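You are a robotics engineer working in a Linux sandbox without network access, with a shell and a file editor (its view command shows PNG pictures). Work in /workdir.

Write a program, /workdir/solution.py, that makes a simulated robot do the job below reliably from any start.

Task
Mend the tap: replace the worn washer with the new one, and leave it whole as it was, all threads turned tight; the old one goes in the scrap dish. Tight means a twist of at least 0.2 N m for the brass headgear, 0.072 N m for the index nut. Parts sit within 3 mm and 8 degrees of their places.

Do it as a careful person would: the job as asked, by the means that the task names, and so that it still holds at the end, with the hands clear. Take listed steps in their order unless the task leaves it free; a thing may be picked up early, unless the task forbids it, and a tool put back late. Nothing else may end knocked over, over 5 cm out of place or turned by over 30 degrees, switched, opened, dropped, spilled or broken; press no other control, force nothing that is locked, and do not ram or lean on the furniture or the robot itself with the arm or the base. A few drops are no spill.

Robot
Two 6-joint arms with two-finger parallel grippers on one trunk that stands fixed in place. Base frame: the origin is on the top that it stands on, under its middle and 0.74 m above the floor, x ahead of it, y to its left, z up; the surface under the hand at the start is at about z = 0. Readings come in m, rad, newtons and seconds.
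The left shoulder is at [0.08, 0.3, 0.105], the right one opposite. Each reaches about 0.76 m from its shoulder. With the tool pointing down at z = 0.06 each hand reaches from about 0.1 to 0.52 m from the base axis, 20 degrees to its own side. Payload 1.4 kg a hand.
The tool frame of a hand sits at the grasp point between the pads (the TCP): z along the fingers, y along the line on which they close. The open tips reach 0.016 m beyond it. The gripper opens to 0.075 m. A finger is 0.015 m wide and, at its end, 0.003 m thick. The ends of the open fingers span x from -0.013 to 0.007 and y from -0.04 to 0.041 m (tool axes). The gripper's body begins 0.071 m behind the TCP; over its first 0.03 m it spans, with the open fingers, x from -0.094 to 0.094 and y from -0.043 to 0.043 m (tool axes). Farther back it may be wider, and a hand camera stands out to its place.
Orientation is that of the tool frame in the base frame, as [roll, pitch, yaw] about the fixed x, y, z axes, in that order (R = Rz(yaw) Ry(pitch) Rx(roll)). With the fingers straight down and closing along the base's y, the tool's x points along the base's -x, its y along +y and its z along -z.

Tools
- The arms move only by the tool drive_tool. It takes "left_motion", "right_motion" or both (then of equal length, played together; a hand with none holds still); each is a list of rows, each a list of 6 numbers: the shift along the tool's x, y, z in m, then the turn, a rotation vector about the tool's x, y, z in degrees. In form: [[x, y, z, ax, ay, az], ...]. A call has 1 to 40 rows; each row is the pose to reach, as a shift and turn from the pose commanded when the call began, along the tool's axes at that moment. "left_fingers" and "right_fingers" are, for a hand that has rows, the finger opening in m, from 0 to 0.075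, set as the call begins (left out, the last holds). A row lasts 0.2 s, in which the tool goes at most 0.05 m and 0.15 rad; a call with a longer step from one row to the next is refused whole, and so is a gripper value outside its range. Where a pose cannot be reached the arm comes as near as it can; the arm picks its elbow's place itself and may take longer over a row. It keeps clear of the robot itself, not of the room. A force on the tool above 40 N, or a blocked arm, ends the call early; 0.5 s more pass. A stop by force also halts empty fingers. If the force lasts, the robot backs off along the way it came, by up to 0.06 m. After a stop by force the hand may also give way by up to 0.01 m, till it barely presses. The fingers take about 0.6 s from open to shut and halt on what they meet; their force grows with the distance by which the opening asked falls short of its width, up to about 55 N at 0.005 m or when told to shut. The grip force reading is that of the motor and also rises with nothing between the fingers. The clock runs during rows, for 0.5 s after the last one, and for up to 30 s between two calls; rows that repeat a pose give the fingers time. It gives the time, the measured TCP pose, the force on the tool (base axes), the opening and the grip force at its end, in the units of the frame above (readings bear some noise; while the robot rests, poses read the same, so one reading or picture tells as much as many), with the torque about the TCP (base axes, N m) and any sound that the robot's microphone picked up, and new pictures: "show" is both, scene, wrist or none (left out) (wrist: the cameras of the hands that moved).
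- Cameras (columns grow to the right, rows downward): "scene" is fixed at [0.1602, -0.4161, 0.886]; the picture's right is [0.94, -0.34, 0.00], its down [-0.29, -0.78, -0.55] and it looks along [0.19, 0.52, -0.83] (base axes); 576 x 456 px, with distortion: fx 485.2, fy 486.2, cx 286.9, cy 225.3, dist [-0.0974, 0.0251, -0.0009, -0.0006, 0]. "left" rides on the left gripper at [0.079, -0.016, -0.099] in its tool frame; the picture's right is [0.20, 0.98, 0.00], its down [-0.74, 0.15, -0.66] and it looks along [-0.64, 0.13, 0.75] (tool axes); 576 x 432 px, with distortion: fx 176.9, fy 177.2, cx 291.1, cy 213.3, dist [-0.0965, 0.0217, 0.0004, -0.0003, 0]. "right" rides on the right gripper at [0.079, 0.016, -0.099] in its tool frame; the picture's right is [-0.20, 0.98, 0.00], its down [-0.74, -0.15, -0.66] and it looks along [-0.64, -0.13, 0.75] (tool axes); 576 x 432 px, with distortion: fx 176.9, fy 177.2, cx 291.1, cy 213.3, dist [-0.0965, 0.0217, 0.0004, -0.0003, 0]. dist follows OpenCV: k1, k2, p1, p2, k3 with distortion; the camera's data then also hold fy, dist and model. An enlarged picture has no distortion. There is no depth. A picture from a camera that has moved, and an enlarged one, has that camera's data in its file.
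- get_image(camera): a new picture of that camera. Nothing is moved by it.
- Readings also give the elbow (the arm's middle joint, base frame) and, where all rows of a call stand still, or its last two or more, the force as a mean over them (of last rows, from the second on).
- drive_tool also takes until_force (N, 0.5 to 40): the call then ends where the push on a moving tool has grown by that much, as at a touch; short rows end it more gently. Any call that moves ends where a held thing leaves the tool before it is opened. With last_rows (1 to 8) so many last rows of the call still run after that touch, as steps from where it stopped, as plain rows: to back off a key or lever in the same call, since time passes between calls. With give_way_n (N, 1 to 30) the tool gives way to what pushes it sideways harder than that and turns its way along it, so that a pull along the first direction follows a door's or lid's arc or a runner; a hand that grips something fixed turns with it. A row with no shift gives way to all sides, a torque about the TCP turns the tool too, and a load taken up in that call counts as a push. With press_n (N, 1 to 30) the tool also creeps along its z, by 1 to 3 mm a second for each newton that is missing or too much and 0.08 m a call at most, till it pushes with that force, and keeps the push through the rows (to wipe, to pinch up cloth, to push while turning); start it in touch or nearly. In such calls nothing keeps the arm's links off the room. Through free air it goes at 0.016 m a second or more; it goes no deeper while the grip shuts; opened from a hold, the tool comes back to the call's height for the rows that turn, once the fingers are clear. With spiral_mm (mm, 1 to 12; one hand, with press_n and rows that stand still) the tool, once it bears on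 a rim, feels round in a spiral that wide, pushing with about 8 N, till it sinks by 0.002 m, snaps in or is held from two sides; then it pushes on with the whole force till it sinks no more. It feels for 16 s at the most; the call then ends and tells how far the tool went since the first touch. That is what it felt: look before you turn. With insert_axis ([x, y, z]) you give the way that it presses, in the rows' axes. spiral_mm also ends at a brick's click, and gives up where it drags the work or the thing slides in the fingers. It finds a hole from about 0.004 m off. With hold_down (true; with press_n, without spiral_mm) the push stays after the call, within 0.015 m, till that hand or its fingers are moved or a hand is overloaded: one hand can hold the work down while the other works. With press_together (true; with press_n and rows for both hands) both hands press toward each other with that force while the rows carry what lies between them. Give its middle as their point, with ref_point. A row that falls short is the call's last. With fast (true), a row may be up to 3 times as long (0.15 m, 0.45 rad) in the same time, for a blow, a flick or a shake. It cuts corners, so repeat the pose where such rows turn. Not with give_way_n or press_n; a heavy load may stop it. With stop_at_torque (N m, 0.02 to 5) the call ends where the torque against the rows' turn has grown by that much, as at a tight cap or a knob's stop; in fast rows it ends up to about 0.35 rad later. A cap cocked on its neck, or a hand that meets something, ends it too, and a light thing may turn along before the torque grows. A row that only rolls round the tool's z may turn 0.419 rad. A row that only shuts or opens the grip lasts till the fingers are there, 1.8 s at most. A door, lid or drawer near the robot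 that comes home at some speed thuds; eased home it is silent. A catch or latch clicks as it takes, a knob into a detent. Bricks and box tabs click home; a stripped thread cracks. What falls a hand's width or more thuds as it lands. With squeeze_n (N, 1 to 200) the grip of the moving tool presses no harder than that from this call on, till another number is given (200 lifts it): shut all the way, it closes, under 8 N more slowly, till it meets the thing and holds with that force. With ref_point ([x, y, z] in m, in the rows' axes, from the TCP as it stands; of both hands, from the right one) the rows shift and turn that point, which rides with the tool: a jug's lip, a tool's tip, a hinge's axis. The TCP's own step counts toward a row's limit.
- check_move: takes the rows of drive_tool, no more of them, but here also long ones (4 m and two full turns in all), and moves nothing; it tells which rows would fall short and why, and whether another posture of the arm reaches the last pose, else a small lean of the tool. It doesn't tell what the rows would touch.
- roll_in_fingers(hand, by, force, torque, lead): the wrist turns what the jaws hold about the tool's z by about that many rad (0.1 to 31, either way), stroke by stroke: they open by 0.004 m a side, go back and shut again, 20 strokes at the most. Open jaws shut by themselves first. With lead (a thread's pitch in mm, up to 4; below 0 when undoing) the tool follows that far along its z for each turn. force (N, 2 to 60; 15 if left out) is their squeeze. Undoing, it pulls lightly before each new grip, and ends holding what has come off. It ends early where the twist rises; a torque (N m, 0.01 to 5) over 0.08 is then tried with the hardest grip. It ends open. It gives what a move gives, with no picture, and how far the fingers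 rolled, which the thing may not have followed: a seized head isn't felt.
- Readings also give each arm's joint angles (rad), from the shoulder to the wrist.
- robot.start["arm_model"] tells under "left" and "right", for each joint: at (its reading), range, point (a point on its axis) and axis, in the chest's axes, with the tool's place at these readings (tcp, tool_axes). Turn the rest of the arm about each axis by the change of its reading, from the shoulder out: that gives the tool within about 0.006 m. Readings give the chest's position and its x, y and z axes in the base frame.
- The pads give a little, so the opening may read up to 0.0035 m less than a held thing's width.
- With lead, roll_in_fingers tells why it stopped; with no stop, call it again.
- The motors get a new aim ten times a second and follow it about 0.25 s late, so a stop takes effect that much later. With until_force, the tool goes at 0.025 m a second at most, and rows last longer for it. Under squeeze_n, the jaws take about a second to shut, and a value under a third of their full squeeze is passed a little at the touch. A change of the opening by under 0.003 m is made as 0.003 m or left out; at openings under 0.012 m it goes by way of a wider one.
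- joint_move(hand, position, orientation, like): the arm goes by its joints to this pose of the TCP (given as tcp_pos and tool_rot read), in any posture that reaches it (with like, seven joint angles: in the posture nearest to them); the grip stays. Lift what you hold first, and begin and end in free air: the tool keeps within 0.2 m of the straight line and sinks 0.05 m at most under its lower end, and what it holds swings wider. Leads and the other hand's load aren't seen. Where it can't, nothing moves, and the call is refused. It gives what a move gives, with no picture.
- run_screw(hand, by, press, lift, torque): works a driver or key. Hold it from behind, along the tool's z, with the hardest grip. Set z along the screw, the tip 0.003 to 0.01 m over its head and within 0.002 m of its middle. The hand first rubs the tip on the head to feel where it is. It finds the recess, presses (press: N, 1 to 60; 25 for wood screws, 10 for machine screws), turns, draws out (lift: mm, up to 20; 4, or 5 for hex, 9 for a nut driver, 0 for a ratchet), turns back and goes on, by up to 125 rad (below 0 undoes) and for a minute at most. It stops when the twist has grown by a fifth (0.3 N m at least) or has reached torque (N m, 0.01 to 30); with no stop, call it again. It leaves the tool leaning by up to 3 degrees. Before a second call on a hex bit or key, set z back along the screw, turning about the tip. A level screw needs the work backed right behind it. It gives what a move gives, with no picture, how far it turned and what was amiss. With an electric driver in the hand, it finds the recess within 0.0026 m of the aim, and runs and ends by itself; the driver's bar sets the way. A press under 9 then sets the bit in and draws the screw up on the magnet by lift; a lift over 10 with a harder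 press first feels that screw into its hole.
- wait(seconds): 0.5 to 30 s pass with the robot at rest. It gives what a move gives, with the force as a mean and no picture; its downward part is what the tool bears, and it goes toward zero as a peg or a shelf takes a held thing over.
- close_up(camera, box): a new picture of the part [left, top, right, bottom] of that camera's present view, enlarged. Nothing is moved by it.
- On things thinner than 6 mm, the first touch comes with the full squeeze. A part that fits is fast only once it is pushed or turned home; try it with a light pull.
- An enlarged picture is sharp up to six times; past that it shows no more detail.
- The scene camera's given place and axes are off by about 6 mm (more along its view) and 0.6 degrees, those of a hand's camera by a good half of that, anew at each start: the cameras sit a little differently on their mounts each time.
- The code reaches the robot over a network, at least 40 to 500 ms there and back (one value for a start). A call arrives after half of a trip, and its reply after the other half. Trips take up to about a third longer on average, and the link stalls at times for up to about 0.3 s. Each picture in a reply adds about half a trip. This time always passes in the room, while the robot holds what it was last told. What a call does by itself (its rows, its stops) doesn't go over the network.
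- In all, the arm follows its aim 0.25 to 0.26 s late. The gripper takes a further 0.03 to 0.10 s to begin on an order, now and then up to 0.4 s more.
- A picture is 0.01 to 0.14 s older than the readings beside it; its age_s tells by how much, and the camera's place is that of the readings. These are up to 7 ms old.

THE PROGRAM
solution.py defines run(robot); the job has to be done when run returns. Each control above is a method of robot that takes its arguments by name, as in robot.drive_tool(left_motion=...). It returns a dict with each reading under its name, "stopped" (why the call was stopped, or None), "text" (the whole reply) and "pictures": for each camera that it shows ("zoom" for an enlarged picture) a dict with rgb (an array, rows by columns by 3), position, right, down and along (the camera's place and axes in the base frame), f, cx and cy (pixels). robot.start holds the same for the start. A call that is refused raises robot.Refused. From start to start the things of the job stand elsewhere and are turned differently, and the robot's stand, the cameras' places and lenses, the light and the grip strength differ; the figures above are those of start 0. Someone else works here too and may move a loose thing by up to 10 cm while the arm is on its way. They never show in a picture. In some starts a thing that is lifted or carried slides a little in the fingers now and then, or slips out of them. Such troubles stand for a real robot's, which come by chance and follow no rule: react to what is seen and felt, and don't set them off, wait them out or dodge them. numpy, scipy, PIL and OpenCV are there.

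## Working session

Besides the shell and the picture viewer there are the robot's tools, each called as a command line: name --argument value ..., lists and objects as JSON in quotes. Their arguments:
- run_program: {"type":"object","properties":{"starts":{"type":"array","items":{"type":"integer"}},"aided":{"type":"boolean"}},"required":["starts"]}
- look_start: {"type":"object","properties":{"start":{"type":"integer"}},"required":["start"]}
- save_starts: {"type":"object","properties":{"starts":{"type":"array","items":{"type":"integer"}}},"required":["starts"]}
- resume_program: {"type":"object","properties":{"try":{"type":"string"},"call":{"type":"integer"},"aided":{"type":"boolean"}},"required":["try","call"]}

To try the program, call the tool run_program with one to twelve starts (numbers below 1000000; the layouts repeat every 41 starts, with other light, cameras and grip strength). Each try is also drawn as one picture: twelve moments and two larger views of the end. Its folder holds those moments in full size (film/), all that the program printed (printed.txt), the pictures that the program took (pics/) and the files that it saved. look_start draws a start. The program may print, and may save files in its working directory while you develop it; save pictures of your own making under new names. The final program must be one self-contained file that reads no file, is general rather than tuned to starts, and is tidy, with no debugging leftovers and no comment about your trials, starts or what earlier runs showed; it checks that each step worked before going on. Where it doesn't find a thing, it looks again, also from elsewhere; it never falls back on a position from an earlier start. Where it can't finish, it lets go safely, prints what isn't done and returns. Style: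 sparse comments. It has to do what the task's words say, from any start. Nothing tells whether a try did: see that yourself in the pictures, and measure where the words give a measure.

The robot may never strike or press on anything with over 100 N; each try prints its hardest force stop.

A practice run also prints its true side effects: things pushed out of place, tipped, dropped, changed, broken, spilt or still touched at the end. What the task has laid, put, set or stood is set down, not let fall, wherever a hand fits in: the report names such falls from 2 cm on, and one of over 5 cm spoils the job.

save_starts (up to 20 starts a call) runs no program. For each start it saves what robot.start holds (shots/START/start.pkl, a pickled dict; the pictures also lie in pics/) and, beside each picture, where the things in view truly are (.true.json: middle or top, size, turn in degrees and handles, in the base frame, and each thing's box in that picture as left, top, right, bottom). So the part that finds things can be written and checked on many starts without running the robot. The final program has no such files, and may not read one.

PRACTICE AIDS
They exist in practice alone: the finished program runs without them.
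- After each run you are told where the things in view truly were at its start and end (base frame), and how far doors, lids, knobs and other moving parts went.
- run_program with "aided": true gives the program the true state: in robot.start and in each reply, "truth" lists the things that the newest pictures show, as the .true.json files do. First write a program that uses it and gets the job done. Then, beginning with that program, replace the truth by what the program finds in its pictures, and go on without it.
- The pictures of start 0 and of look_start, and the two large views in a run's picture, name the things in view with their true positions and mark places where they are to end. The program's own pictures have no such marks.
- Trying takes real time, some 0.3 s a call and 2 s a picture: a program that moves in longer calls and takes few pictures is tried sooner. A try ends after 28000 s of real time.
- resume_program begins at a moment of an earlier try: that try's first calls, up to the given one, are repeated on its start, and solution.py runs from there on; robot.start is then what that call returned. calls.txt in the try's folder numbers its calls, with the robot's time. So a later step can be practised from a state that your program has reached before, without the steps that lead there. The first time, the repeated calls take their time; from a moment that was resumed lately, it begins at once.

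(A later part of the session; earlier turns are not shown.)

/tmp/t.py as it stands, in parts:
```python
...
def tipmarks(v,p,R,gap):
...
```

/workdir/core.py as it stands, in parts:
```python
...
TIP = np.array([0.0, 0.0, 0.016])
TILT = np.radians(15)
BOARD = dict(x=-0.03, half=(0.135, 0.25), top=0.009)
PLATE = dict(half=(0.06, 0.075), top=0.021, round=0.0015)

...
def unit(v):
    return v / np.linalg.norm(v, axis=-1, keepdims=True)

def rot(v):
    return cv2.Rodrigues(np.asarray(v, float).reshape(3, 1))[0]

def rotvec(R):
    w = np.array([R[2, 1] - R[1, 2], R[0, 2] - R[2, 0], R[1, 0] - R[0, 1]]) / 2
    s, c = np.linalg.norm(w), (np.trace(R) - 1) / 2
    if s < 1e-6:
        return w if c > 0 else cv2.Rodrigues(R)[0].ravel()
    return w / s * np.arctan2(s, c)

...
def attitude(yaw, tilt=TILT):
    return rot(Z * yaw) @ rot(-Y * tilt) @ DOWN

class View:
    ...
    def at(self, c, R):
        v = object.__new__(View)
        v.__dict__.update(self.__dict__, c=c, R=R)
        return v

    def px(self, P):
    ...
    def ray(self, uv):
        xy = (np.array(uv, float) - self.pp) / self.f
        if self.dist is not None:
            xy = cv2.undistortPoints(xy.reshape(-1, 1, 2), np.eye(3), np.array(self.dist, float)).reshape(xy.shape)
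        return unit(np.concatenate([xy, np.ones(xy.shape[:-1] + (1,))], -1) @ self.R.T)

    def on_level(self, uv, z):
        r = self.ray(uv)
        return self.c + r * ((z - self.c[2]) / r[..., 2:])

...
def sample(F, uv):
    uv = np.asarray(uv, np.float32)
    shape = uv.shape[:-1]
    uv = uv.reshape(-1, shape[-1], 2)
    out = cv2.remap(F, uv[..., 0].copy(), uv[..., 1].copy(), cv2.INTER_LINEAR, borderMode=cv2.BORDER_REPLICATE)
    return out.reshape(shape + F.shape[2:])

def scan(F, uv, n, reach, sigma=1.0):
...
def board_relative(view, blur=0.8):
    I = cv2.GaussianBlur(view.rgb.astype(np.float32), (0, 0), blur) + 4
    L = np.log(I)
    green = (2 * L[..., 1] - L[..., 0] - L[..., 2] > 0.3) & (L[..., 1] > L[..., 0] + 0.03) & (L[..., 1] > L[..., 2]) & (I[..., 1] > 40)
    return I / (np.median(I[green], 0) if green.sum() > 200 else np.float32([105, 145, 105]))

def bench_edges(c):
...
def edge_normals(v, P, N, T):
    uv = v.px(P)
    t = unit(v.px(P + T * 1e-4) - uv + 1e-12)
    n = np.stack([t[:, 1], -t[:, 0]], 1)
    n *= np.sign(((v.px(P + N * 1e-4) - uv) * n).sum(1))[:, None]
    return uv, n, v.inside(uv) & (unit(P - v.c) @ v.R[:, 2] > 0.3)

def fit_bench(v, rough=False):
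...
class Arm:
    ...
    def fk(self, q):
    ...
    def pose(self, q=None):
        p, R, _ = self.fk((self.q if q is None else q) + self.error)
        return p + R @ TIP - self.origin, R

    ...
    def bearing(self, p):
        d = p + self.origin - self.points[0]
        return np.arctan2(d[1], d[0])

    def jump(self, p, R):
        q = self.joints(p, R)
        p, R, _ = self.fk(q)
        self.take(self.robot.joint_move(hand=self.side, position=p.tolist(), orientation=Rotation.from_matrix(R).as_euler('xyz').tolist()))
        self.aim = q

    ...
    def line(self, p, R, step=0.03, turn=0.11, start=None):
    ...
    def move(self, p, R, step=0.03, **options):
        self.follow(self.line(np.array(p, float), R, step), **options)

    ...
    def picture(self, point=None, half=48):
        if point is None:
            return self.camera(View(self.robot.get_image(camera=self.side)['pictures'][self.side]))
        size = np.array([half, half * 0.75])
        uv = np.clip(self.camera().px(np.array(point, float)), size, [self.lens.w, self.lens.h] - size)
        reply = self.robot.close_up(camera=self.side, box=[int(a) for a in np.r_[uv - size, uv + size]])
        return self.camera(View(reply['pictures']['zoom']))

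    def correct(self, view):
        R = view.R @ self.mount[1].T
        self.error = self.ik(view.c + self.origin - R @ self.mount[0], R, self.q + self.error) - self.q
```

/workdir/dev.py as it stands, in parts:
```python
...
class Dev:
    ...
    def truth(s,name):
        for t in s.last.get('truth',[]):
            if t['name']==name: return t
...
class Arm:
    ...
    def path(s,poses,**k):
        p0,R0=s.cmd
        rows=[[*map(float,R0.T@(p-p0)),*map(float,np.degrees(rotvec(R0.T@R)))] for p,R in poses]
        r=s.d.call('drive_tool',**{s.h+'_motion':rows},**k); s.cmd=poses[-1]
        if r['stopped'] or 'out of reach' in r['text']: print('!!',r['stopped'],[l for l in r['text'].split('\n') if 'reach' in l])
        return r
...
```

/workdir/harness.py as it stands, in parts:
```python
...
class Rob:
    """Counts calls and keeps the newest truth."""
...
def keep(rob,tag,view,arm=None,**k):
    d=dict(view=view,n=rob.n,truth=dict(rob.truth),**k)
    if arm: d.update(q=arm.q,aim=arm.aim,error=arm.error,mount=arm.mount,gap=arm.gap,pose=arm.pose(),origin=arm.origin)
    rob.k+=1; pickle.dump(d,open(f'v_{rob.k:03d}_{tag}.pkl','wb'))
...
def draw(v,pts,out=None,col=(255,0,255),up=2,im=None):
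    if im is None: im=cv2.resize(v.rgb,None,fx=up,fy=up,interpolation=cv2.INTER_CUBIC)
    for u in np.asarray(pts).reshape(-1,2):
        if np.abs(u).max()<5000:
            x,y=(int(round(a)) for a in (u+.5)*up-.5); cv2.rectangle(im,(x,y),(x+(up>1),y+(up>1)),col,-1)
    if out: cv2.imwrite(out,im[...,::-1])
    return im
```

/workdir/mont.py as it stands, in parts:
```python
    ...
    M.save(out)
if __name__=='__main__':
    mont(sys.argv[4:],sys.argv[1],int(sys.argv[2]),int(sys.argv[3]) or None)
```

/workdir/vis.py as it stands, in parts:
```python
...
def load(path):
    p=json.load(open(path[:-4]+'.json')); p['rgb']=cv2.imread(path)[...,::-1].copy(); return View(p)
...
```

```bash
cd /workdir && cat > /tmp/t2.py <<'E'
import sys,glob; sys.path.insert(0,'/workdir')
from harness import *
exec(open('/tmp/t.py').read().split('D=[]')[0])
class R0: pass
r=R0(); r.start=pickle.load(open('shots/0/start.pkl','rb')); A=Arm(r,'left')
d=pickle.load(open(f'runs/009_start0/v_014_fing.pkl','rb')); v=d['view']; p,R=d['pose']
P,m,up=tipmarks(v,p,R,d['gap']); mid=P.mean(0); sc=(d['gap']+.0034)/np.linalg.norm(P[1]-P[0])
c=m-(mid-v.c)*sc; dm=R.T@(c-v.c); print('mount shift',dm*1000)
mount=(A.mount[0]+dm,A.mount[1])
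for f in sorted(glob.glob('runs/009_start0/v_*wide.pkl')):
    d=pickle.load(open(f,'rb')); v=d['view']; q=d['q']
    p,R,J=A.fk(q); Rt=v.R@mount[1].T; pt=v.c+d['origin']-Rt@(mount[0]-TIP)
    print(f[-12:-9],'q',q,'dp',(pt-p-R@TIP)*1000,'dR',np.degrees(rotvec(Rt@R.T)),'tip',(pt-d['origin'])*1000,'dq',1000*np.linalg.solve(J,np.r_[pt-Rt@TIP-p,rotvec(Rt@R.T)]).round(3))
E
python3 /tmp/t2.py
```

```text
mount shift [ 5.15 -1.42 -3.84]
001 q [0.57 0.27 1.19 1.33 1.57 0.  ] dp [-3.46 -3.6   3.64] dR [ 0.69 -0.72  2.12] tip [ -3.12  -5.45 194.05] dq [ 25.  -3. -10.   9.  37.  53.]
002 q [ 0.53  0.36  1.19  1.33  1.53 -0.06] dp [-0.68  3.66  3.13] dR [-0.09 -0.28  1.32] tip [  9.05   5.53 161.93] dq [ -7. -14.   7.   1.   5.  16.]
004 q [0.58 0.41 1.11 1.46 1.76 0.84] dp [-2.75  1.09  4.07] dR [ 0.29 -1.12  1.76] tip [  1.87  -3.65 164.02] dq [  9. -22.  15.   0.  21.  38.]
006 q [ 0.54  0.37  1.18  1.34  1.55 -0.05] dp [-2.17  0.79  3.54] dR [ 0.27 -0.49  1.5 ] tip [  7.82   2.93 161.52] dq [  6. -12.   3.   4.  16.  29.]
008 q [ 0.55  0.41  1.11  1.45  1.35 -0.89] dp [0.47 7.26 4.78] dR [0.09 0.08 1.86] tip [  9.56   3.94 163.69] dq [-16.  -9.  -7.  15.   3.  16.]
010 q [ 0.59  0.37  1.19  1.33  1.57 -0.01] dp [0.15 4.6  3.49] dR [-0.12 -0.22  1.53] tip [  1.52  -7.72 160.32] dq [-10. -12.   3.   5.   5.  16.]
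012 q [ 0.92  0.67  0.73  1.48  1.56 -0.02] dp [-4.2   3.44  1.74] dR [-0.79 -0.78  1.53] tip [ -54.56 -145.49  156.59] dq [  4. -72. 117. -65.  10.  29.]
013 q [ 0.9   0.65  1.11  1.16  1.56 -0.04] dp [-3.91  0.79  1.68] dR [ 0.15 -0.8   1.89] tip [ -43.83 -149.42   69.62] dq [ 11. -23.  32. -16.  22.  40.]
017 q [ 0.9   0.7   0.69  1.51  1.55 -0.04] dp [-4.74  3.87  0.46] dR [-0.54 -0.76  1.61] tip [ -45.77 -140.53  153.91] dq [  5. -80. 139. -75.  13.  31.]
018 q [ 0.76  0.07  1.46  1.36  1.55 -0.04] dp [-3.98 -0.03  3.53] dR [ 0.32 -1.02  1.81] tip [-100.36   -9.38  182.34] dq [ 20. -17.   4.   3.  29.  46.]
019 q [ 0.39 -0.22  1.8   1.29  1.54 -0.05] dp [-3.73  1.31  4.07] dR [ 0.29 -0.95  1.68] tip [-103.14  109.08  164.23] dq [ 11. -25.   4.   6.  21.  36.]
020 q [ 0.4  -0.21  2.27  0.84  1.55 -0.03] dp [-2.21  0.41  3.77] dR [ 0.42 -0.68  1.95] tip [-108.21  109.33   45.02] dq [ 12. -22.   2.  11.  22.  42.]
```

```bash
cd /workdir && cat > /tmp/t3.py <<'E'
import sys,glob; sys.path.insert(0,'/workdir')
from harness import *
ims=[]
for k in (3,5,7,9,11):
    d=pickle.load(open(f'runs/009_start0/v_{k:03d}_zoom.pkl','rb')); v=d['view']; w=pickle.load(open(f'runs/009_start0/v_{k-1:03d}_wide.pkl','rb'))['view']
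    u=fit_bench(v); print(k,(v.c-w.c)*1000,(u.c-w.c)*1000,np.degrees(rotvec(u.R@w.R.T)),len(u.obs[0]),u.obs[4].std(),w.obs[4].std())
    a=np.linspace(0,2*np.pi,24); C=np.stack([np.cos(a),np.sin(a),0*a],1)
    im=draw(v,v.px(C*.0078+Z*.146),up=4); im=draw(v,u.px(C*.0078+Z*.146),up=4,im=im,col=(0,255,0))
    x,y=(v.px(Z*.146)*4).astype(int); im=np.pad(im,((200,200),(200,200),(0,0))); ims.append(im[y+50:y+350,x+50:x+350])
    # white disc
    W=(v.rgb.min(2)>170).astype(np.uint8); W=cv2.morphologyEx(W,cv2.MORPH_CLOSE,np.ones((5,5),np.uint8)); n,lab,st,ce=cv2.connectedComponentsWithStats(W); i=np.argmin(np.linalg.norm(ce-v.px(Z*.146),axis=1)+1e3*(st[:,4]<200))
    print('   disc',v.on_level(ce[i],.146)*1000,u.on_level(ce[i],.146)*1000)
cv2.imwrite('/tmp/m.png',np.hstack(ims)[...,::-1])
E
python3 /tmp/t3.py
```

```text
3 [-0.  0. -0.] [-16.03 -17.45   3.07] [ 2.14 -1.74  1.79] 120 0.25888997459283714 0.4816582933505399
   disc [  7.58  -1.69 146.  ] [  0.71 -13.76 146.  ]
5 [-0.  0. -0.] [-0.82 -3.09 -6.51] [ 0.63 -0.53 -0.14] 123 0.5520202015737903 0.5707155458389895
   disc [ -0.05   0.58 146.  ] [ -4.34  -4.17 146.  ]
7 [-0.  0. -0.] [-13.24  -0.72 -10.03] [-0.1  -2.92  0.13] 127 0.6791700424472947 0.6820683579910718
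   disc [  5.08  -8.67 146.  ] [ -7.34  -6.82 146.  ]
9 [-0.  0. -0.] [ 1.11 -2.25 -0.45] [ 0.21  0.28 -0.04] 87 0.27912785008754176 0.6217905871739251
   disc [ -3.92   3.24 146.  ] [ -3.58   2.32 146.  ]
11 [-0.  0. -0.] [-15.05   2.22 -17.56] [-0.73 -4.03 -0.58] 112 0.7031954195302628 0.498843139184707
   disc [-31.25   8.98 146.  ] [-48.33  12.74 146.  ]
```

View /tmp/m.png

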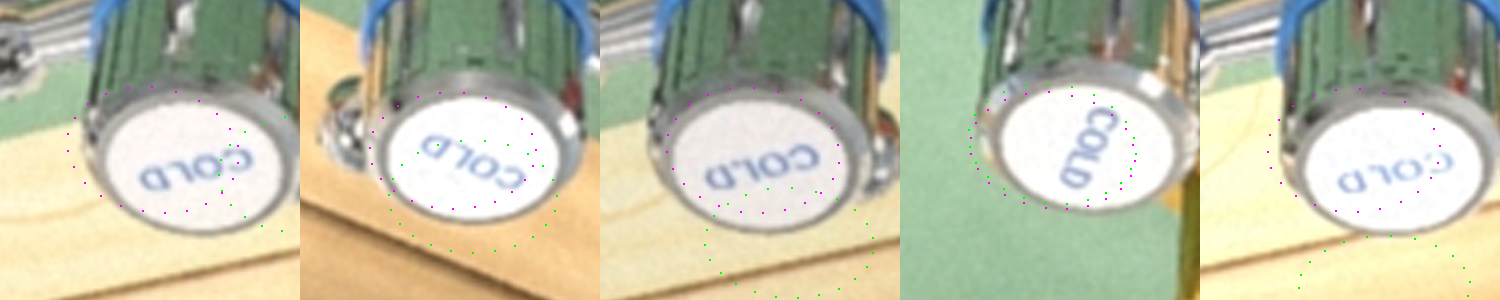

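```bash
cd /workdir && cat > /tmp/t3.py <<'E'
import sys,glob; sys.path.insert(0,'/workdir')
from harness import *
ims=[]
for k in (2,4,8,19):
    w=pickle.load(open(f'runs/009_start0/v_{k:03d}_wide.pkl','rb'))['view']
    P,n,e,kind,r=w.obs
    im=cv2.resize(w.rgb[:230],None,fx=2,fy=2,interpolation=cv2.INTER_CUBIC)
    for a,b,c in zip(e,n,r):
        p=(a+.5)*2-.5; cv2.line(im,tuple(p.astype(int)),tuple((p-b*c*20).astype(int)),(255,0,255),1)
    ims.append(im[:,100:1000])
cv2.imwrite('/tmp/m.png',np.vstack([np.hstack(ims[:2]),np.hstack(ims[2:])])[...,::-1])
E
python3 /tmp/t3.py; cat shots/0/pics/*left*.true.json | head -c 2500; ls shots/0 shots/0/pics
```

```text
{"time_s": 0.0, "things": [{"name": "new washer", "centre": [0.433, -0.032, 0.029], "size": [0.019, 0.019, 0.04], "yaw": -34.0, "tilt": 0, "foot_top_z": [0.009, 0.049]}, {"name": "brass headgear", "centre": [0.375, 0.1, 0.1], "size": [0.034, 0.032, 0.082], "yaw": -90.0, "tilt": 0, "foot_top_z": [0.059, 0.141], "box": [-18, 97, 11, 118]}, {"name": "chrome shroud", "centre": [0.375, 0.1, 0.086], "size": [0.045, 0.044, 0.037], "yaw": -90.0, "tilt": 0, "foot_top_z": [0.068, 0.105], "box": [-29, 50, 102, 142]}, {"name": "cross handle", "centre": [0.375, 0.1, 0.121], "size": [0.057, 0.057, 0.012], "yaw": -90.0, "tilt": 0, "foot_top_z": [0.115, 0.127], "box": [-16, 113, 34, 168]}, {"name": "marker ring", "centre": [0.375, 0.1, 0.129], "size": [0.022, 0.021, 0.005], "yaw": -90.0, "tilt": 0, "foot_top_z": [0.127, 0.132]}, {"name": "index nut", "centre": [0.375, 0.1, 0.139], "size": [0.02, 0.02, 0.014], "yaw": -90.0, "tilt": 0, "foot_top_z": [0.132, 0.146]}, {"name": "tap scrap", "top": [0.375, 0.275, 0.013], "size": [0.094, 0.084], "yaw": -90.0}, {"name": "red shorts", "centre": [0.411, -0.294, 0.033], "corners": [[0.466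, -0.195, 0.002], [0.322, -0.233, 0.042], [0.366, -0.416, 0.002], [0.531, -0.362, 0.011]], "top_z": 0.116, "own_corners": [[0.363, -0.284, 0.001], [0.369, -0.402, 0.001], [0.478, -0.414, 0.005], [0.504, -0.266, 0.003]], "lies_open": 0.18, "neck": [0.433, -0.371, 0.001]}, {"name": "scrap dish", "centre": [0.375, 0.275, 0.02], "size": [0.1, 0.09, 0.022], "yaw": -90.0, "tilt": 0, "foot_top_z": [0.009, 0.031], "box": [232, 76, 342, 180]}, {"name": "spare tap body", "centre": [0.358, 0.1, 0.039], "size": [0.15, 0.154, 0.06], "yaw": -90.0, "tilt": 0, "foot_top_z": [0.009, 0.069], "box": [-66, -57, 204, 166]}, {"name": "tap mending board", "centre": [0.345, 0.1, 0.005], "size": [0.5, 0.27, 0.009], "yaw": -90.0, "tilt": 0, "foot_top_z": [0.0, 0.009], "box": [-66, -57, 416, 210]}, {"name": "teal t-shirt", "centre": [0.419, 0.525, 0.035], "corners": [[0.457, 0.61, 0.01], [0.31, 0.593, 0.004], [0.391, 0.425, 0.006], [0.521, 0.462, 0.007]], "top_z": 0.128, "own_corners": [[0.338, 0.53, 0.002], [0.414, 0.548, 0.001], [0.435, 0.427, 0.001], [0.358, 0.598, 0.003]], "lies_open": 0.17, "neck": [0.511, 0.472, 0.002], "box": [361, 128, 542, 288]}, {"name": "tea towel", "centre": [0.722, -0.261, 0.191], "corners": [[0.858, -0.251, 0.112], [0.594, -0.248, 0.311], [0.59, -0.276, 0.157], [0.839, -0.274, 0.31]], "top_z": 0.316, "own_corners": [[0.856, -0.25, 0.088], [0.611shots/0:
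pics
start.pkl

shots/0/pics:
000_left.json
000_left.png
000_left.true.json
000_right.json
000_right.png
000_right.true.json
000_scene.json
000_scene.png
000_scene.true.json
```

View /tmp/m.png

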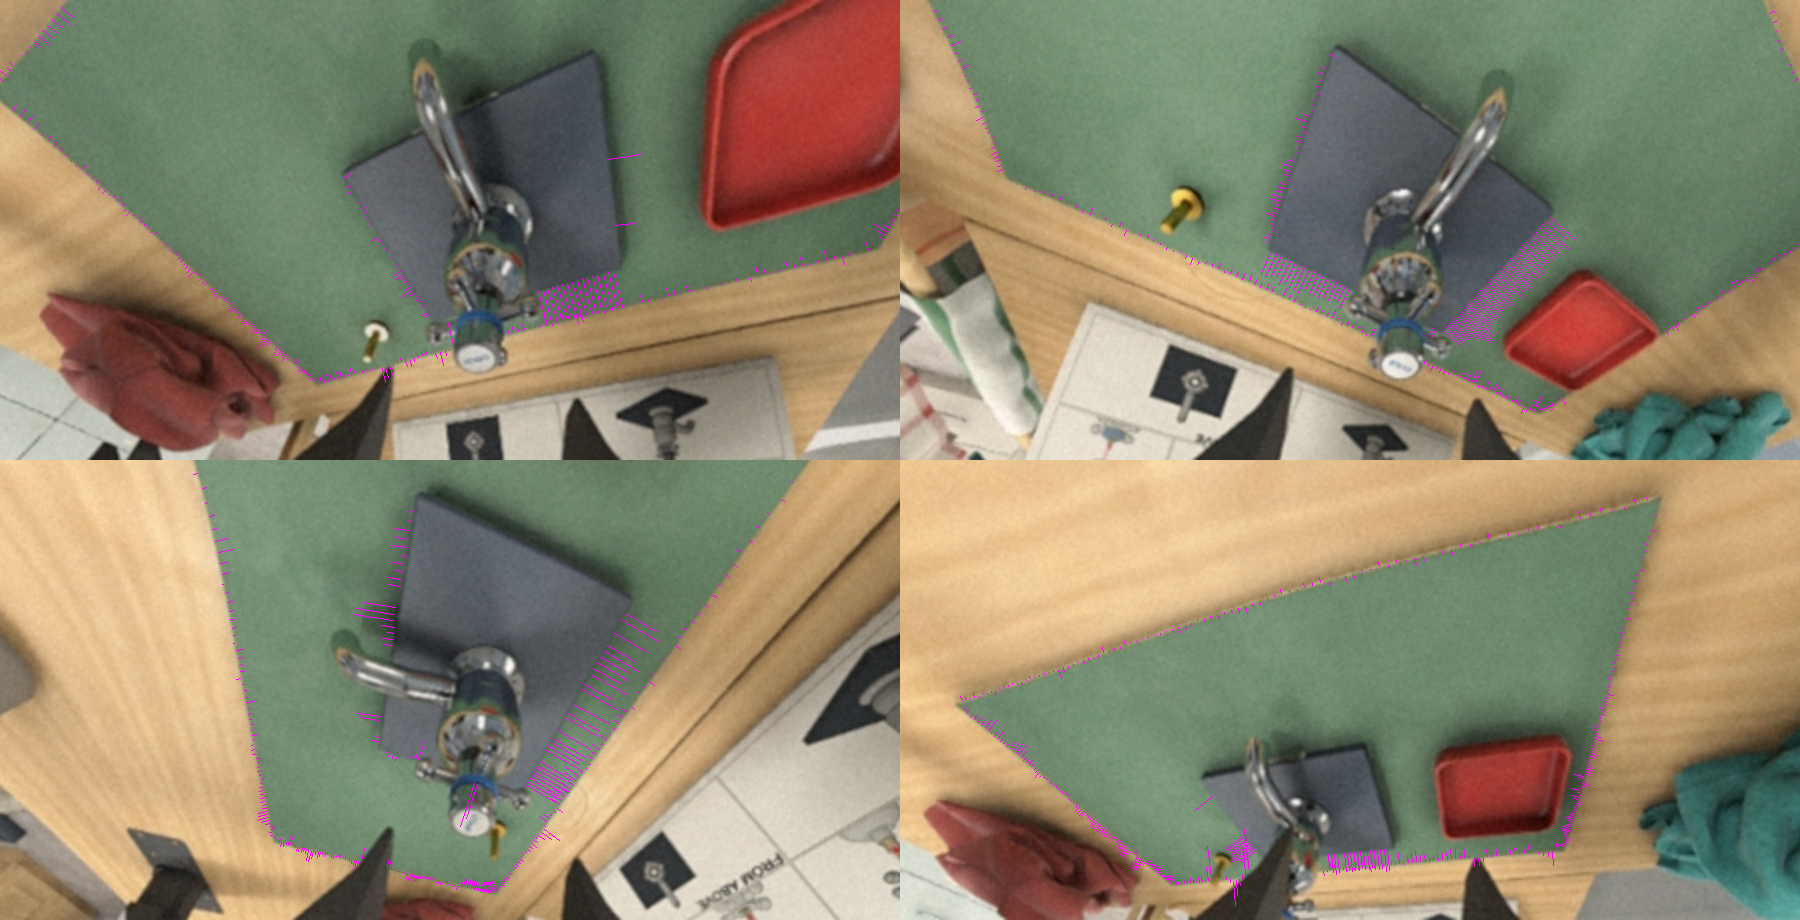

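```bash
cd /workdir && cat > ba2.py <<'E'
import sys,glob; sys.path.insert(0,'/workdir')
from harness import *
import core
from scipy.optimize import least_squares
# gather edge points per view, with an edge id
def gather(v,reach=4):
    I=board_relative(v); F=[I[...,1]-0.62*I[...,2],I[...,1]-0.62*I[...,0]]
    P,N,T,kind=bench_edges(v.c); ids=np.concatenate([[k]*40+[4+k]*100 for k in range(4)])
    uv,n,ok=edge_normals(v,P,N,T); 
    for k,(ax,sg) in enumerate([(0,1),(0,-1),(1,1),(1,-1)]):
        if v.c[ax]*sg-PLATE['half'][ax]>-0.004: ok&=ids!=k
    P,kind,uv,n,ids=P[ok],kind[ok],uv[ok],n[ok],ids[ok]
    off,st=np.zeros((2,len(P)))
    for k in set(kind): off[kind==k],st[kind==k]=scan(F[k],uv[kind==k],n[kind==k],reach)
    e=uv+n*off[:,None]; out,ins=np.log(sample(I,e+n*4)),np.log(sample(I,e-n*4))
    good=(st>0.015)&(np.abs(out[:,1]-out[:,0])<0.15)&(np.abs(out[:,1]-out[:,2])<0.17)
    good&=np.where(kind==0,ins[:,2]-ins[:,1],ins[:,0]-ins[:,1])>0.25
    v0=v.at(np.zeros(3),np.eye(3))
    return v0.ray(e[good]),ids[good],np.full(good.sum(),v.f[0])
def disc(v):
    c=v.px(Z*.146); G=v.rgb.min(2).astype(np.float32); Bm=cv2.GaussianBlur(v.rgb[...,2].astype(np.float32),(0,0),.6)
    W=((v.rgb[...,2]>175)&(v.rgb[...,2]>.88*v.rgb[...,0])).astype(np.uint8); n,lab,st,ce=cv2.connectedComponentsWithStats(W); i=np.argmin(np.linalg.norm(ce-c,axis=1)+1e3*(st[:,4]<200))
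    el=cv2.fitEllipse(cv2.convexHull(np.argwhere(lab==i)[:,::-1].astype(np.int32))); pts=cv2.ellipse2Poly((0,0),(int(el[1][0]*50),int(el[1][1]*50)),int(el[2]),0,359,9)/100; nn=unit(pts); pts=pts+el[0]
    o,s=scan(-Bm,pts,nn,2); v0=v.at(np.zeros(3),np.eye(3)); return v0.ray(pts+nn*o[:,None]),np.full(len(pts),8),np.full(len(pts),v.f[0])
if __name__=='__main__':
    views=[]
    fs=sorted(glob.glob(sys.argv[1]+'/v_*.pkl'))
    for f in fs:
        d=pickle.load(open(f,'rb')); v=d['view']
        if 'wide' in f: views.append([v,[gather(v)],f,d])
        if 'zoom' in f: views[-1][1]+=[gather(v,8),disc(v)]
    data=[[np.concatenate(x) for x in zip(*w[1])] for w in views]
    names='px+ px- py+ py- bx+ bx- by+ by- ptop dz dr dx dy'.split(); g0=np.array([.06,.06,.075,.075,.105,.165,.25,.25,.021,.146,.008,0,0])
    prior=np.array([3,3,3,3,3,3,3,3,5,.3,1,.01,.01])*1e-3
    def res(x,split=False):
        g=g0+x[:13]; out=[]
        for i,(w,(r,ids,f)) in enumerate(zip(views,data)):
            y=x[13+6*i:19+6*i]; c=w[0].c+y[:3]; r=r@(rot(y[3:])@w[0].R).T; e=np.zeros(len(r))
            for k in set(ids):
                m=ids==k
                if k<8:
                    ax,sg=[(0,1),(0,-1),(1,1),(1,-1)][k%4]; n=np.eye(3)[ax]*sg; t=np.eye(3)[1-ax]
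                    p=n*g[k]+Z*(g[8] if k<4 else .009); N=unit(np.cross(t,p-c)); N*=np.sign(N@n); e[m]=r[m]@N*f[m]
                else:
                    P=c+r[m]*((g[9]-c[2])/r[m][:,2:]); e[m]=(np.hypot(P[:,0]-g[11],P[:,1]-g[12])-g[10])/np.linalg.norm(P-c,axis=1)*f[m]
            out.append(e)
        if split: return out
        return np.concatenate(out+[x[:13]/prior*.3,[(x[0]-x[1])*3e2,(x[2]-x[3])*3e2]])
    S=least_squares(res,np.zeros(13+6*len(views)),loss='cauchy',f_scale=.3,x_scale=1e-3)
    C=np.linalg.inv(S.jac.T@S.jac)*.3**2
    for n,a,s in zip(names,g0+S.x[:13],np.sqrt(np.diag(C))): print(n,round(a*1000,2),round(s*1000,2))
    for i,(w,e,(r,ids,f)) in enumerate(zip(views,res(S.x,True),data)):
        y=S.x[13+6*i:19+6*i]; print(w[2][-12:-9],y[:3]*1000,np.degrees(y[3:]),np.median(np.abs(e)).round(2),[(int(k),round(float(np.median(e[ids==k])),2)) for k in sorted(set(ids))])
    pickle.dump([(w[0].at(w[0].c+S.x[13+6*i:16+6*i],rot(S.x[16+6*i:19+6*i])@w[0].R),w[3]) for i,w in enumerate(views)],open('/tmp/ba.pkl','wb'))
E
time python3 ba2.py runs/009_start0
```

```text
px+ 59.79 0.19
px- 60.2 0.32
py+ 74.53 0.27
py- 75.21 0.26
bx+ 103.24 0.28
bx- 162.23 0.6
by+ 246.32 0.73
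by- 247.48 0.71
ptop 22.26 0.22
dz 146.09 0.34
dr 7.73 0.03
dx 0.0 0.01
dy 0.0 0.01
001 [ 3.42  4.3  -3.26] [-0.51  0.31 -0.36] 0.09 [(0, 0.01), (2, 0.86), (3, 0.16), (4, -0.0), (6, -0.03), (7, -0.03)]
002 [-0.79 -5.63 -2.83] [ 0.44 -0.12  0.34] 0.13 [(0, -0.01), (2, 0.06), (3, -0.02), (4, -0.11), (5, 0.05), (6, 0.01), (7, -0.0), (8, -0.14)]
004 [ 4.24 -0.19 -2.52] [-0.04  0.53 -0.06] 0.11 [(0, -0.01), (2, -0.2), (3, -0.08), (4, -0.02), (5, 0.03), (6, -0.01), (7, 0.01), (8, 0.12)]
006 [ 1.13 -1.9  -3.13] [0.05 0.08 0.22] 0.14 [(0, -0.02), (2, 0.33), (3, 0.01), (4, -0.13), (5, 0.08), (6, -0.01), (7, -0.0), (8, -0.14)]
008 [-2.88 -6.46 -3.96] [ 0.23 -0.5   0.03] 0.17 [(0, -0.02), (1, 0.09), (3, 2.14), (4, -0.24), (5, -0.01), (7, -0.04), (8, 0.08)]
010 [-0.75 -5.01 -3.51] [ 0.33 -0.22  0.32] 0.13 [(0, -0.07), (2, 0.09), (3, 0.01), (4, -0.13), (5, -0.03), (6, -0.06), (7, 0.03), (8, 0.04)]
012 [ 2.95 -4.56 -0.38] [1.   0.2  0.15] 0.11 [(0, -0.0), (2, 0.09), (3, -0.03), (4, -0.05), (5, -0.04), (7, 0.02)]
013 [ 3.6   0.57 -1.47] [ 0.04  0.3  -0.22] 0.1 [(0, 0.01), (4, 0.01), (5, -0.02), (7, 0.0)]
017 [ 2.75 -4.66 -0.32] [1.02 0.18 0.13] 0.1 [(0, 0.04), (2, 0.03), (3, -0.01), (4, -0.03), (5, 0.01), (7, 0.01)]
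018 [ 3.89  0.71 -3.24] [-0.21  0.15 -0.05] 0.11 [(0, -0.04), (2, 0.01), (3, 0.04), (4, -0.01), (5, -0.01), (6, 0.02), (7, -0.01)]
019 [ 3.89 -2.3  -2.74] [-0.    0.14  0.01] 0.09 [(0, 0.04), (3, 0.01), (4, -0.01), (5, 0.0), (6, 0.0), (7, -0.01)]
020 [ 3.66 -0.98 -2.39] [-0.14 -0.03 -0.05] 0.09 [(4, -0.07), (5, -0.02), (6, 0.0), (7, -0.01)]
real	0m12.663s
user	0m18.353s
sys	0m0.122s
```

```bash
cd /workdir && sed -i 's/half=(0.135, 0.25), top=0.009/half=(0.133, 0.248), top=0.009/; s/top=0.021, round/top=0.023, round/' core.py && cat > /tmp/t2.py <<'E'
import sys,glob; sys.path.insert(0,'/workdir')
from harness import *
from ba2 import disc
exec(open('/tmp/t.py').read().split('D=[]')[0])
class R0: pass
r=R0(); r.start=pickle.load(open('shots/0/start.pkl','rb')); A=Arm(r,'left')
d=pickle.load(open(f'runs/009_start0/v_014_fing.pkl','rb')); v=d['view']; p,R=d['pose']
P,m,up=tipmarks(v,p,R,d['gap']); mid=P.mean(0); sc=(d['gap']+.0034)/np.linalg.norm(P[1]-P[0])
c=m-(mid-v.c)*sc; dm=R.T@(c-v.c); print('mount shift',dm*1000)
mount=(A.mount[0]+dm,A.mount[1])
for f in sorted(glob.glob('runs/009_start0/v_*.pkl')):
    d=pickle.load(open(f,'rb')); v=d['view']; q=d['q']
    if 'zoom' in f:
        r,_,_=disc(v); r=r@w.R.T; P=w.c+r*((.146-w.c[2])/r[:,2:]); s=np.linalg.lstsq(np.c_[2*P[:,:2],np.ones(len(P))],(P[:,:2]**2).sum(1),rcond=None)[0]; print('      disc',s[:2]*1000,1000*np.sqrt(s[2]+s[:2]@s[:2]))
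    if 'wide' not in f: continue
    w=v=fit_bench(v)
    p,R,J=A.fk(q); Rt=v.R@mount[1].T; pt=v.c+d['origin']-Rt@(mount[0]-TIP)
    print(f[-12:-9],'q',q,'dp',(pt-p-R@TIP)*1000,'dR',np.degrees(rotvec(Rt@R.T)),'dq',1000*np.linalg.solve(J,np.r_[pt-Rt@TIP-p,rotvec(Rt@R.T)]).round(3),np.median(abs(v.obs[4])).round(2))
E
python3 /tmp/t2.py
```

```text
mount shift [ 5.15 -1.42 -3.84]
001 q [0.57 0.27 1.19 1.33 1.57 0.  ] dp [-1.79 -0.04  1.46] dR [ 0.2  -0.35  1.72] dq [ 8. -8.  5. -0. 19. 33.] 0.13
002 q [ 0.53  0.36  1.19  1.33  1.53 -0.06] dp [-1.73 -0.3   1.27] dR [ 0.4  -0.47  1.69] dq [  9. -10.   9.  -4.  20.  34.] 0.14
      disc [ 0.33 -0.19] 7.780216158750373
004 q [0.58 0.41 1.11 1.46 1.76 0.84] dp [-0.07  0.9   1.55] dR [ 0.3  -0.63  1.65] dq [ 3. -6.  2.  3. 15. 31.] 0.13
      disc [0.24 0.75] 7.849829301105327
006 q [ 0.54  0.37  1.18  1.34  1.55 -0.05] dp [-1.74 -0.32  1.34] dR [ 0.38 -0.48  1.74] dq [ 8. -9.  8. -3. 19. 35.] 0.15
      disc [ 0.31 -0.19] 7.765364739248703
008 q [ 0.55  0.41  1.11  1.45  1.35 -0.89] dp [-0.55  2.75  1.27] dR [ 0.2  -0.14  1.87] dq [ -3. -11.  10.  -6.   9.  29.] 0.15
      disc [1.12 0.8 ] 7.820392456213259
010 q [ 0.59  0.37  1.19  1.33  1.57 -0.01] dp [-0.66  1.02  1.2 ] dR [ 0.28 -0.46  1.85] dq [ 3. -8.  7. -3. 17. 32.] 0.12
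      disc [ 0.46 -0.05] 7.829506397518294
012 q [ 0.92  0.67  0.73  1.48  1.56 -0.02] dp [-1.47  1.2   0.65] dR [ 0.14 -0.39  1.57] dq [  4. -16.  25. -12.  15.  29.] 0.14
013 q [ 0.9   0.65  1.11  1.16  1.56 -0.04] dp [-1.74  0.78  0.15] dR [ 0.28 -0.48  1.69] dq [  6. -10.  16.  -8.  17.  32.] 0.14
017 q [ 0.9   0.7   0.69  1.51  1.55 -0.04] dp [-2.08  1.64 -0.56] dR [ 0.39 -0.38  1.63] dq [  6. -21.  39. -17.  18.  31.] 0.13
018 q [ 0.76  0.07  1.46  1.36  1.55 -0.04] dp [-1.    0.63  1.56] dR [ 0.19 -0.73  1.81] dq [  8. -10.   5.  -2.  21.  36.] 0.16
019 q [ 0.39 -0.22  1.8   1.29  1.54 -0.05] dp [-0.8   0.41  2.03] dR [ 0.25 -0.73  1.68] dq [  8. -12.   2.  -1.  18.  33.] 0.13
020 q [ 0.4  -0.21  2.27  0.84  1.55 -0.03] dp [0.5 0.4 2. ] dR [ 0.25 -0.68  1.88] dq [  5. -11.   1.   0.  17.  35.] 0.13
```

```bash
cd /workdir && cat >> core.py <<'E'

    def calibrate(self):
        p, R = self.pose()
        mark = p + R[:, 0] * 0.006
        v = self.picture(mark, 76)
        up = unit(np.cross(mark - v.c, R[:, 1]))
        up *= np.sign(up @ R[:, 2])
        across, along = np.arange(-0.018, 0.018, 1e-4), np.arange(0.014, -0.016, -1e-4)
        bright = cv2.GaussianBlur(v.rgb.max(2).astype(np.float32), (0, 0), 0.7)
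        span, ends = self.gap + 0.0034, []
        for sign in (-1, 1):
            P = mark + (sign * span / 2 + across)[None, :, None] * R[:, 1] + along[:, None, None] * up
            I = sample(bright, v.px(P))
            dark = I < (np.percentile(I[-40:], 10) + np.median(I[:40])) / 2
            labels = cv2.connectedComponents(dark.astype(np.uint8))[1]
            if not dark[-1].any():
                return False
            finger = labels == np.bincount(labels[-1][dark[-1]]).argmax()
            top = np.argmax(finger.sum(1) >= 15)
            if not 10 < top < 260 or finger[top + 20].sum() > 65:
                return False
            ends.append(P[top, 0] + R[:, 1] * np.nonzero(finger[top + 5:top + 20])[1].mean() * 1e-4)
        scale = span / np.linalg.norm(ends[1] - ends[0])
        if abs((ends[1] - ends[0]) @ up) > 0.002 or abs(scale - 1) > 0.14:
            return False
        self.mount = (self.mount[0] + R.T @ (mark - (np.mean(ends, 0) - v.c) * scale - v.c), self.mount[1])
        return True
E
cat > solution.py <<'E'
import sys; sys.path.insert(0,'/workdir')
from harness import *
def run(robot):
    rob=Rob(robot); L=Arm(rob,'left')
    T=np.array(rob.truth['index nut']['centre']); T[2]=0; L.origin=T
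    p,R=L.pose(); L.jump(np.array([p[0]-.02,p[1]+.02,.19]),attitude(0,.35))
    az=L.bearing(np.zeros(3))
    def look(tag,rough=False):
        v=L.picture(); u=fit_bench(v,rough)
        p,R,J=L.fk(L.q); Rt=u.R@L.mount[1].T; pt=u.c+L.origin-Rt@(L.mount[0]-TIP)
        print(tag,'q',L.q,'dp',(pt-p-R@TIP)*1000,'dR',np.degrees(rotvec(Rt@R.T)),'dq',1000*np.linalg.solve(J,np.r_[pt-Rt@TIP-p,rotvec(Rt@R.T)]).round(3),np.median(abs(u.obs[4])).round(2),len(u.obs[0]))
        if rough: L.correct(u)
        keep(rob,'wide',u,L)
    P=np.array([-.13,.1,.17]); L.move(P,attitude(L.bearing(P))); look('first',True)
    P=np.array([-.14,.12,.06]); L.move(P,attitude(L.bearing(P))); m=L.mount[0]; print(L.calibrate(),(L.mount[0]-m)*1000); look('low',True)
    P=np.array([-.13,.1,.17]); L.move(P,attitude(L.bearing(P))); look('first',True)
    for dy,z in [(0,.165),(50,.165),(0,.165),(-50,.165),(0,.165)]:
        P=np.array([0,0,z]); L.move(P,attitude(az+np.radians(dy))); look(f'{dy:5d}')
        keep(rob,'zoom',L.picture([0,0,.146],48),L)
    for P in ([-.08,-.12,.16],[-.08,-.12,.08],[-.08,-.12,.16]):
        P=np.array(P); L.move(P,attitude(L.bearing(P))); look('right')
E
```

```text
(no output)
```

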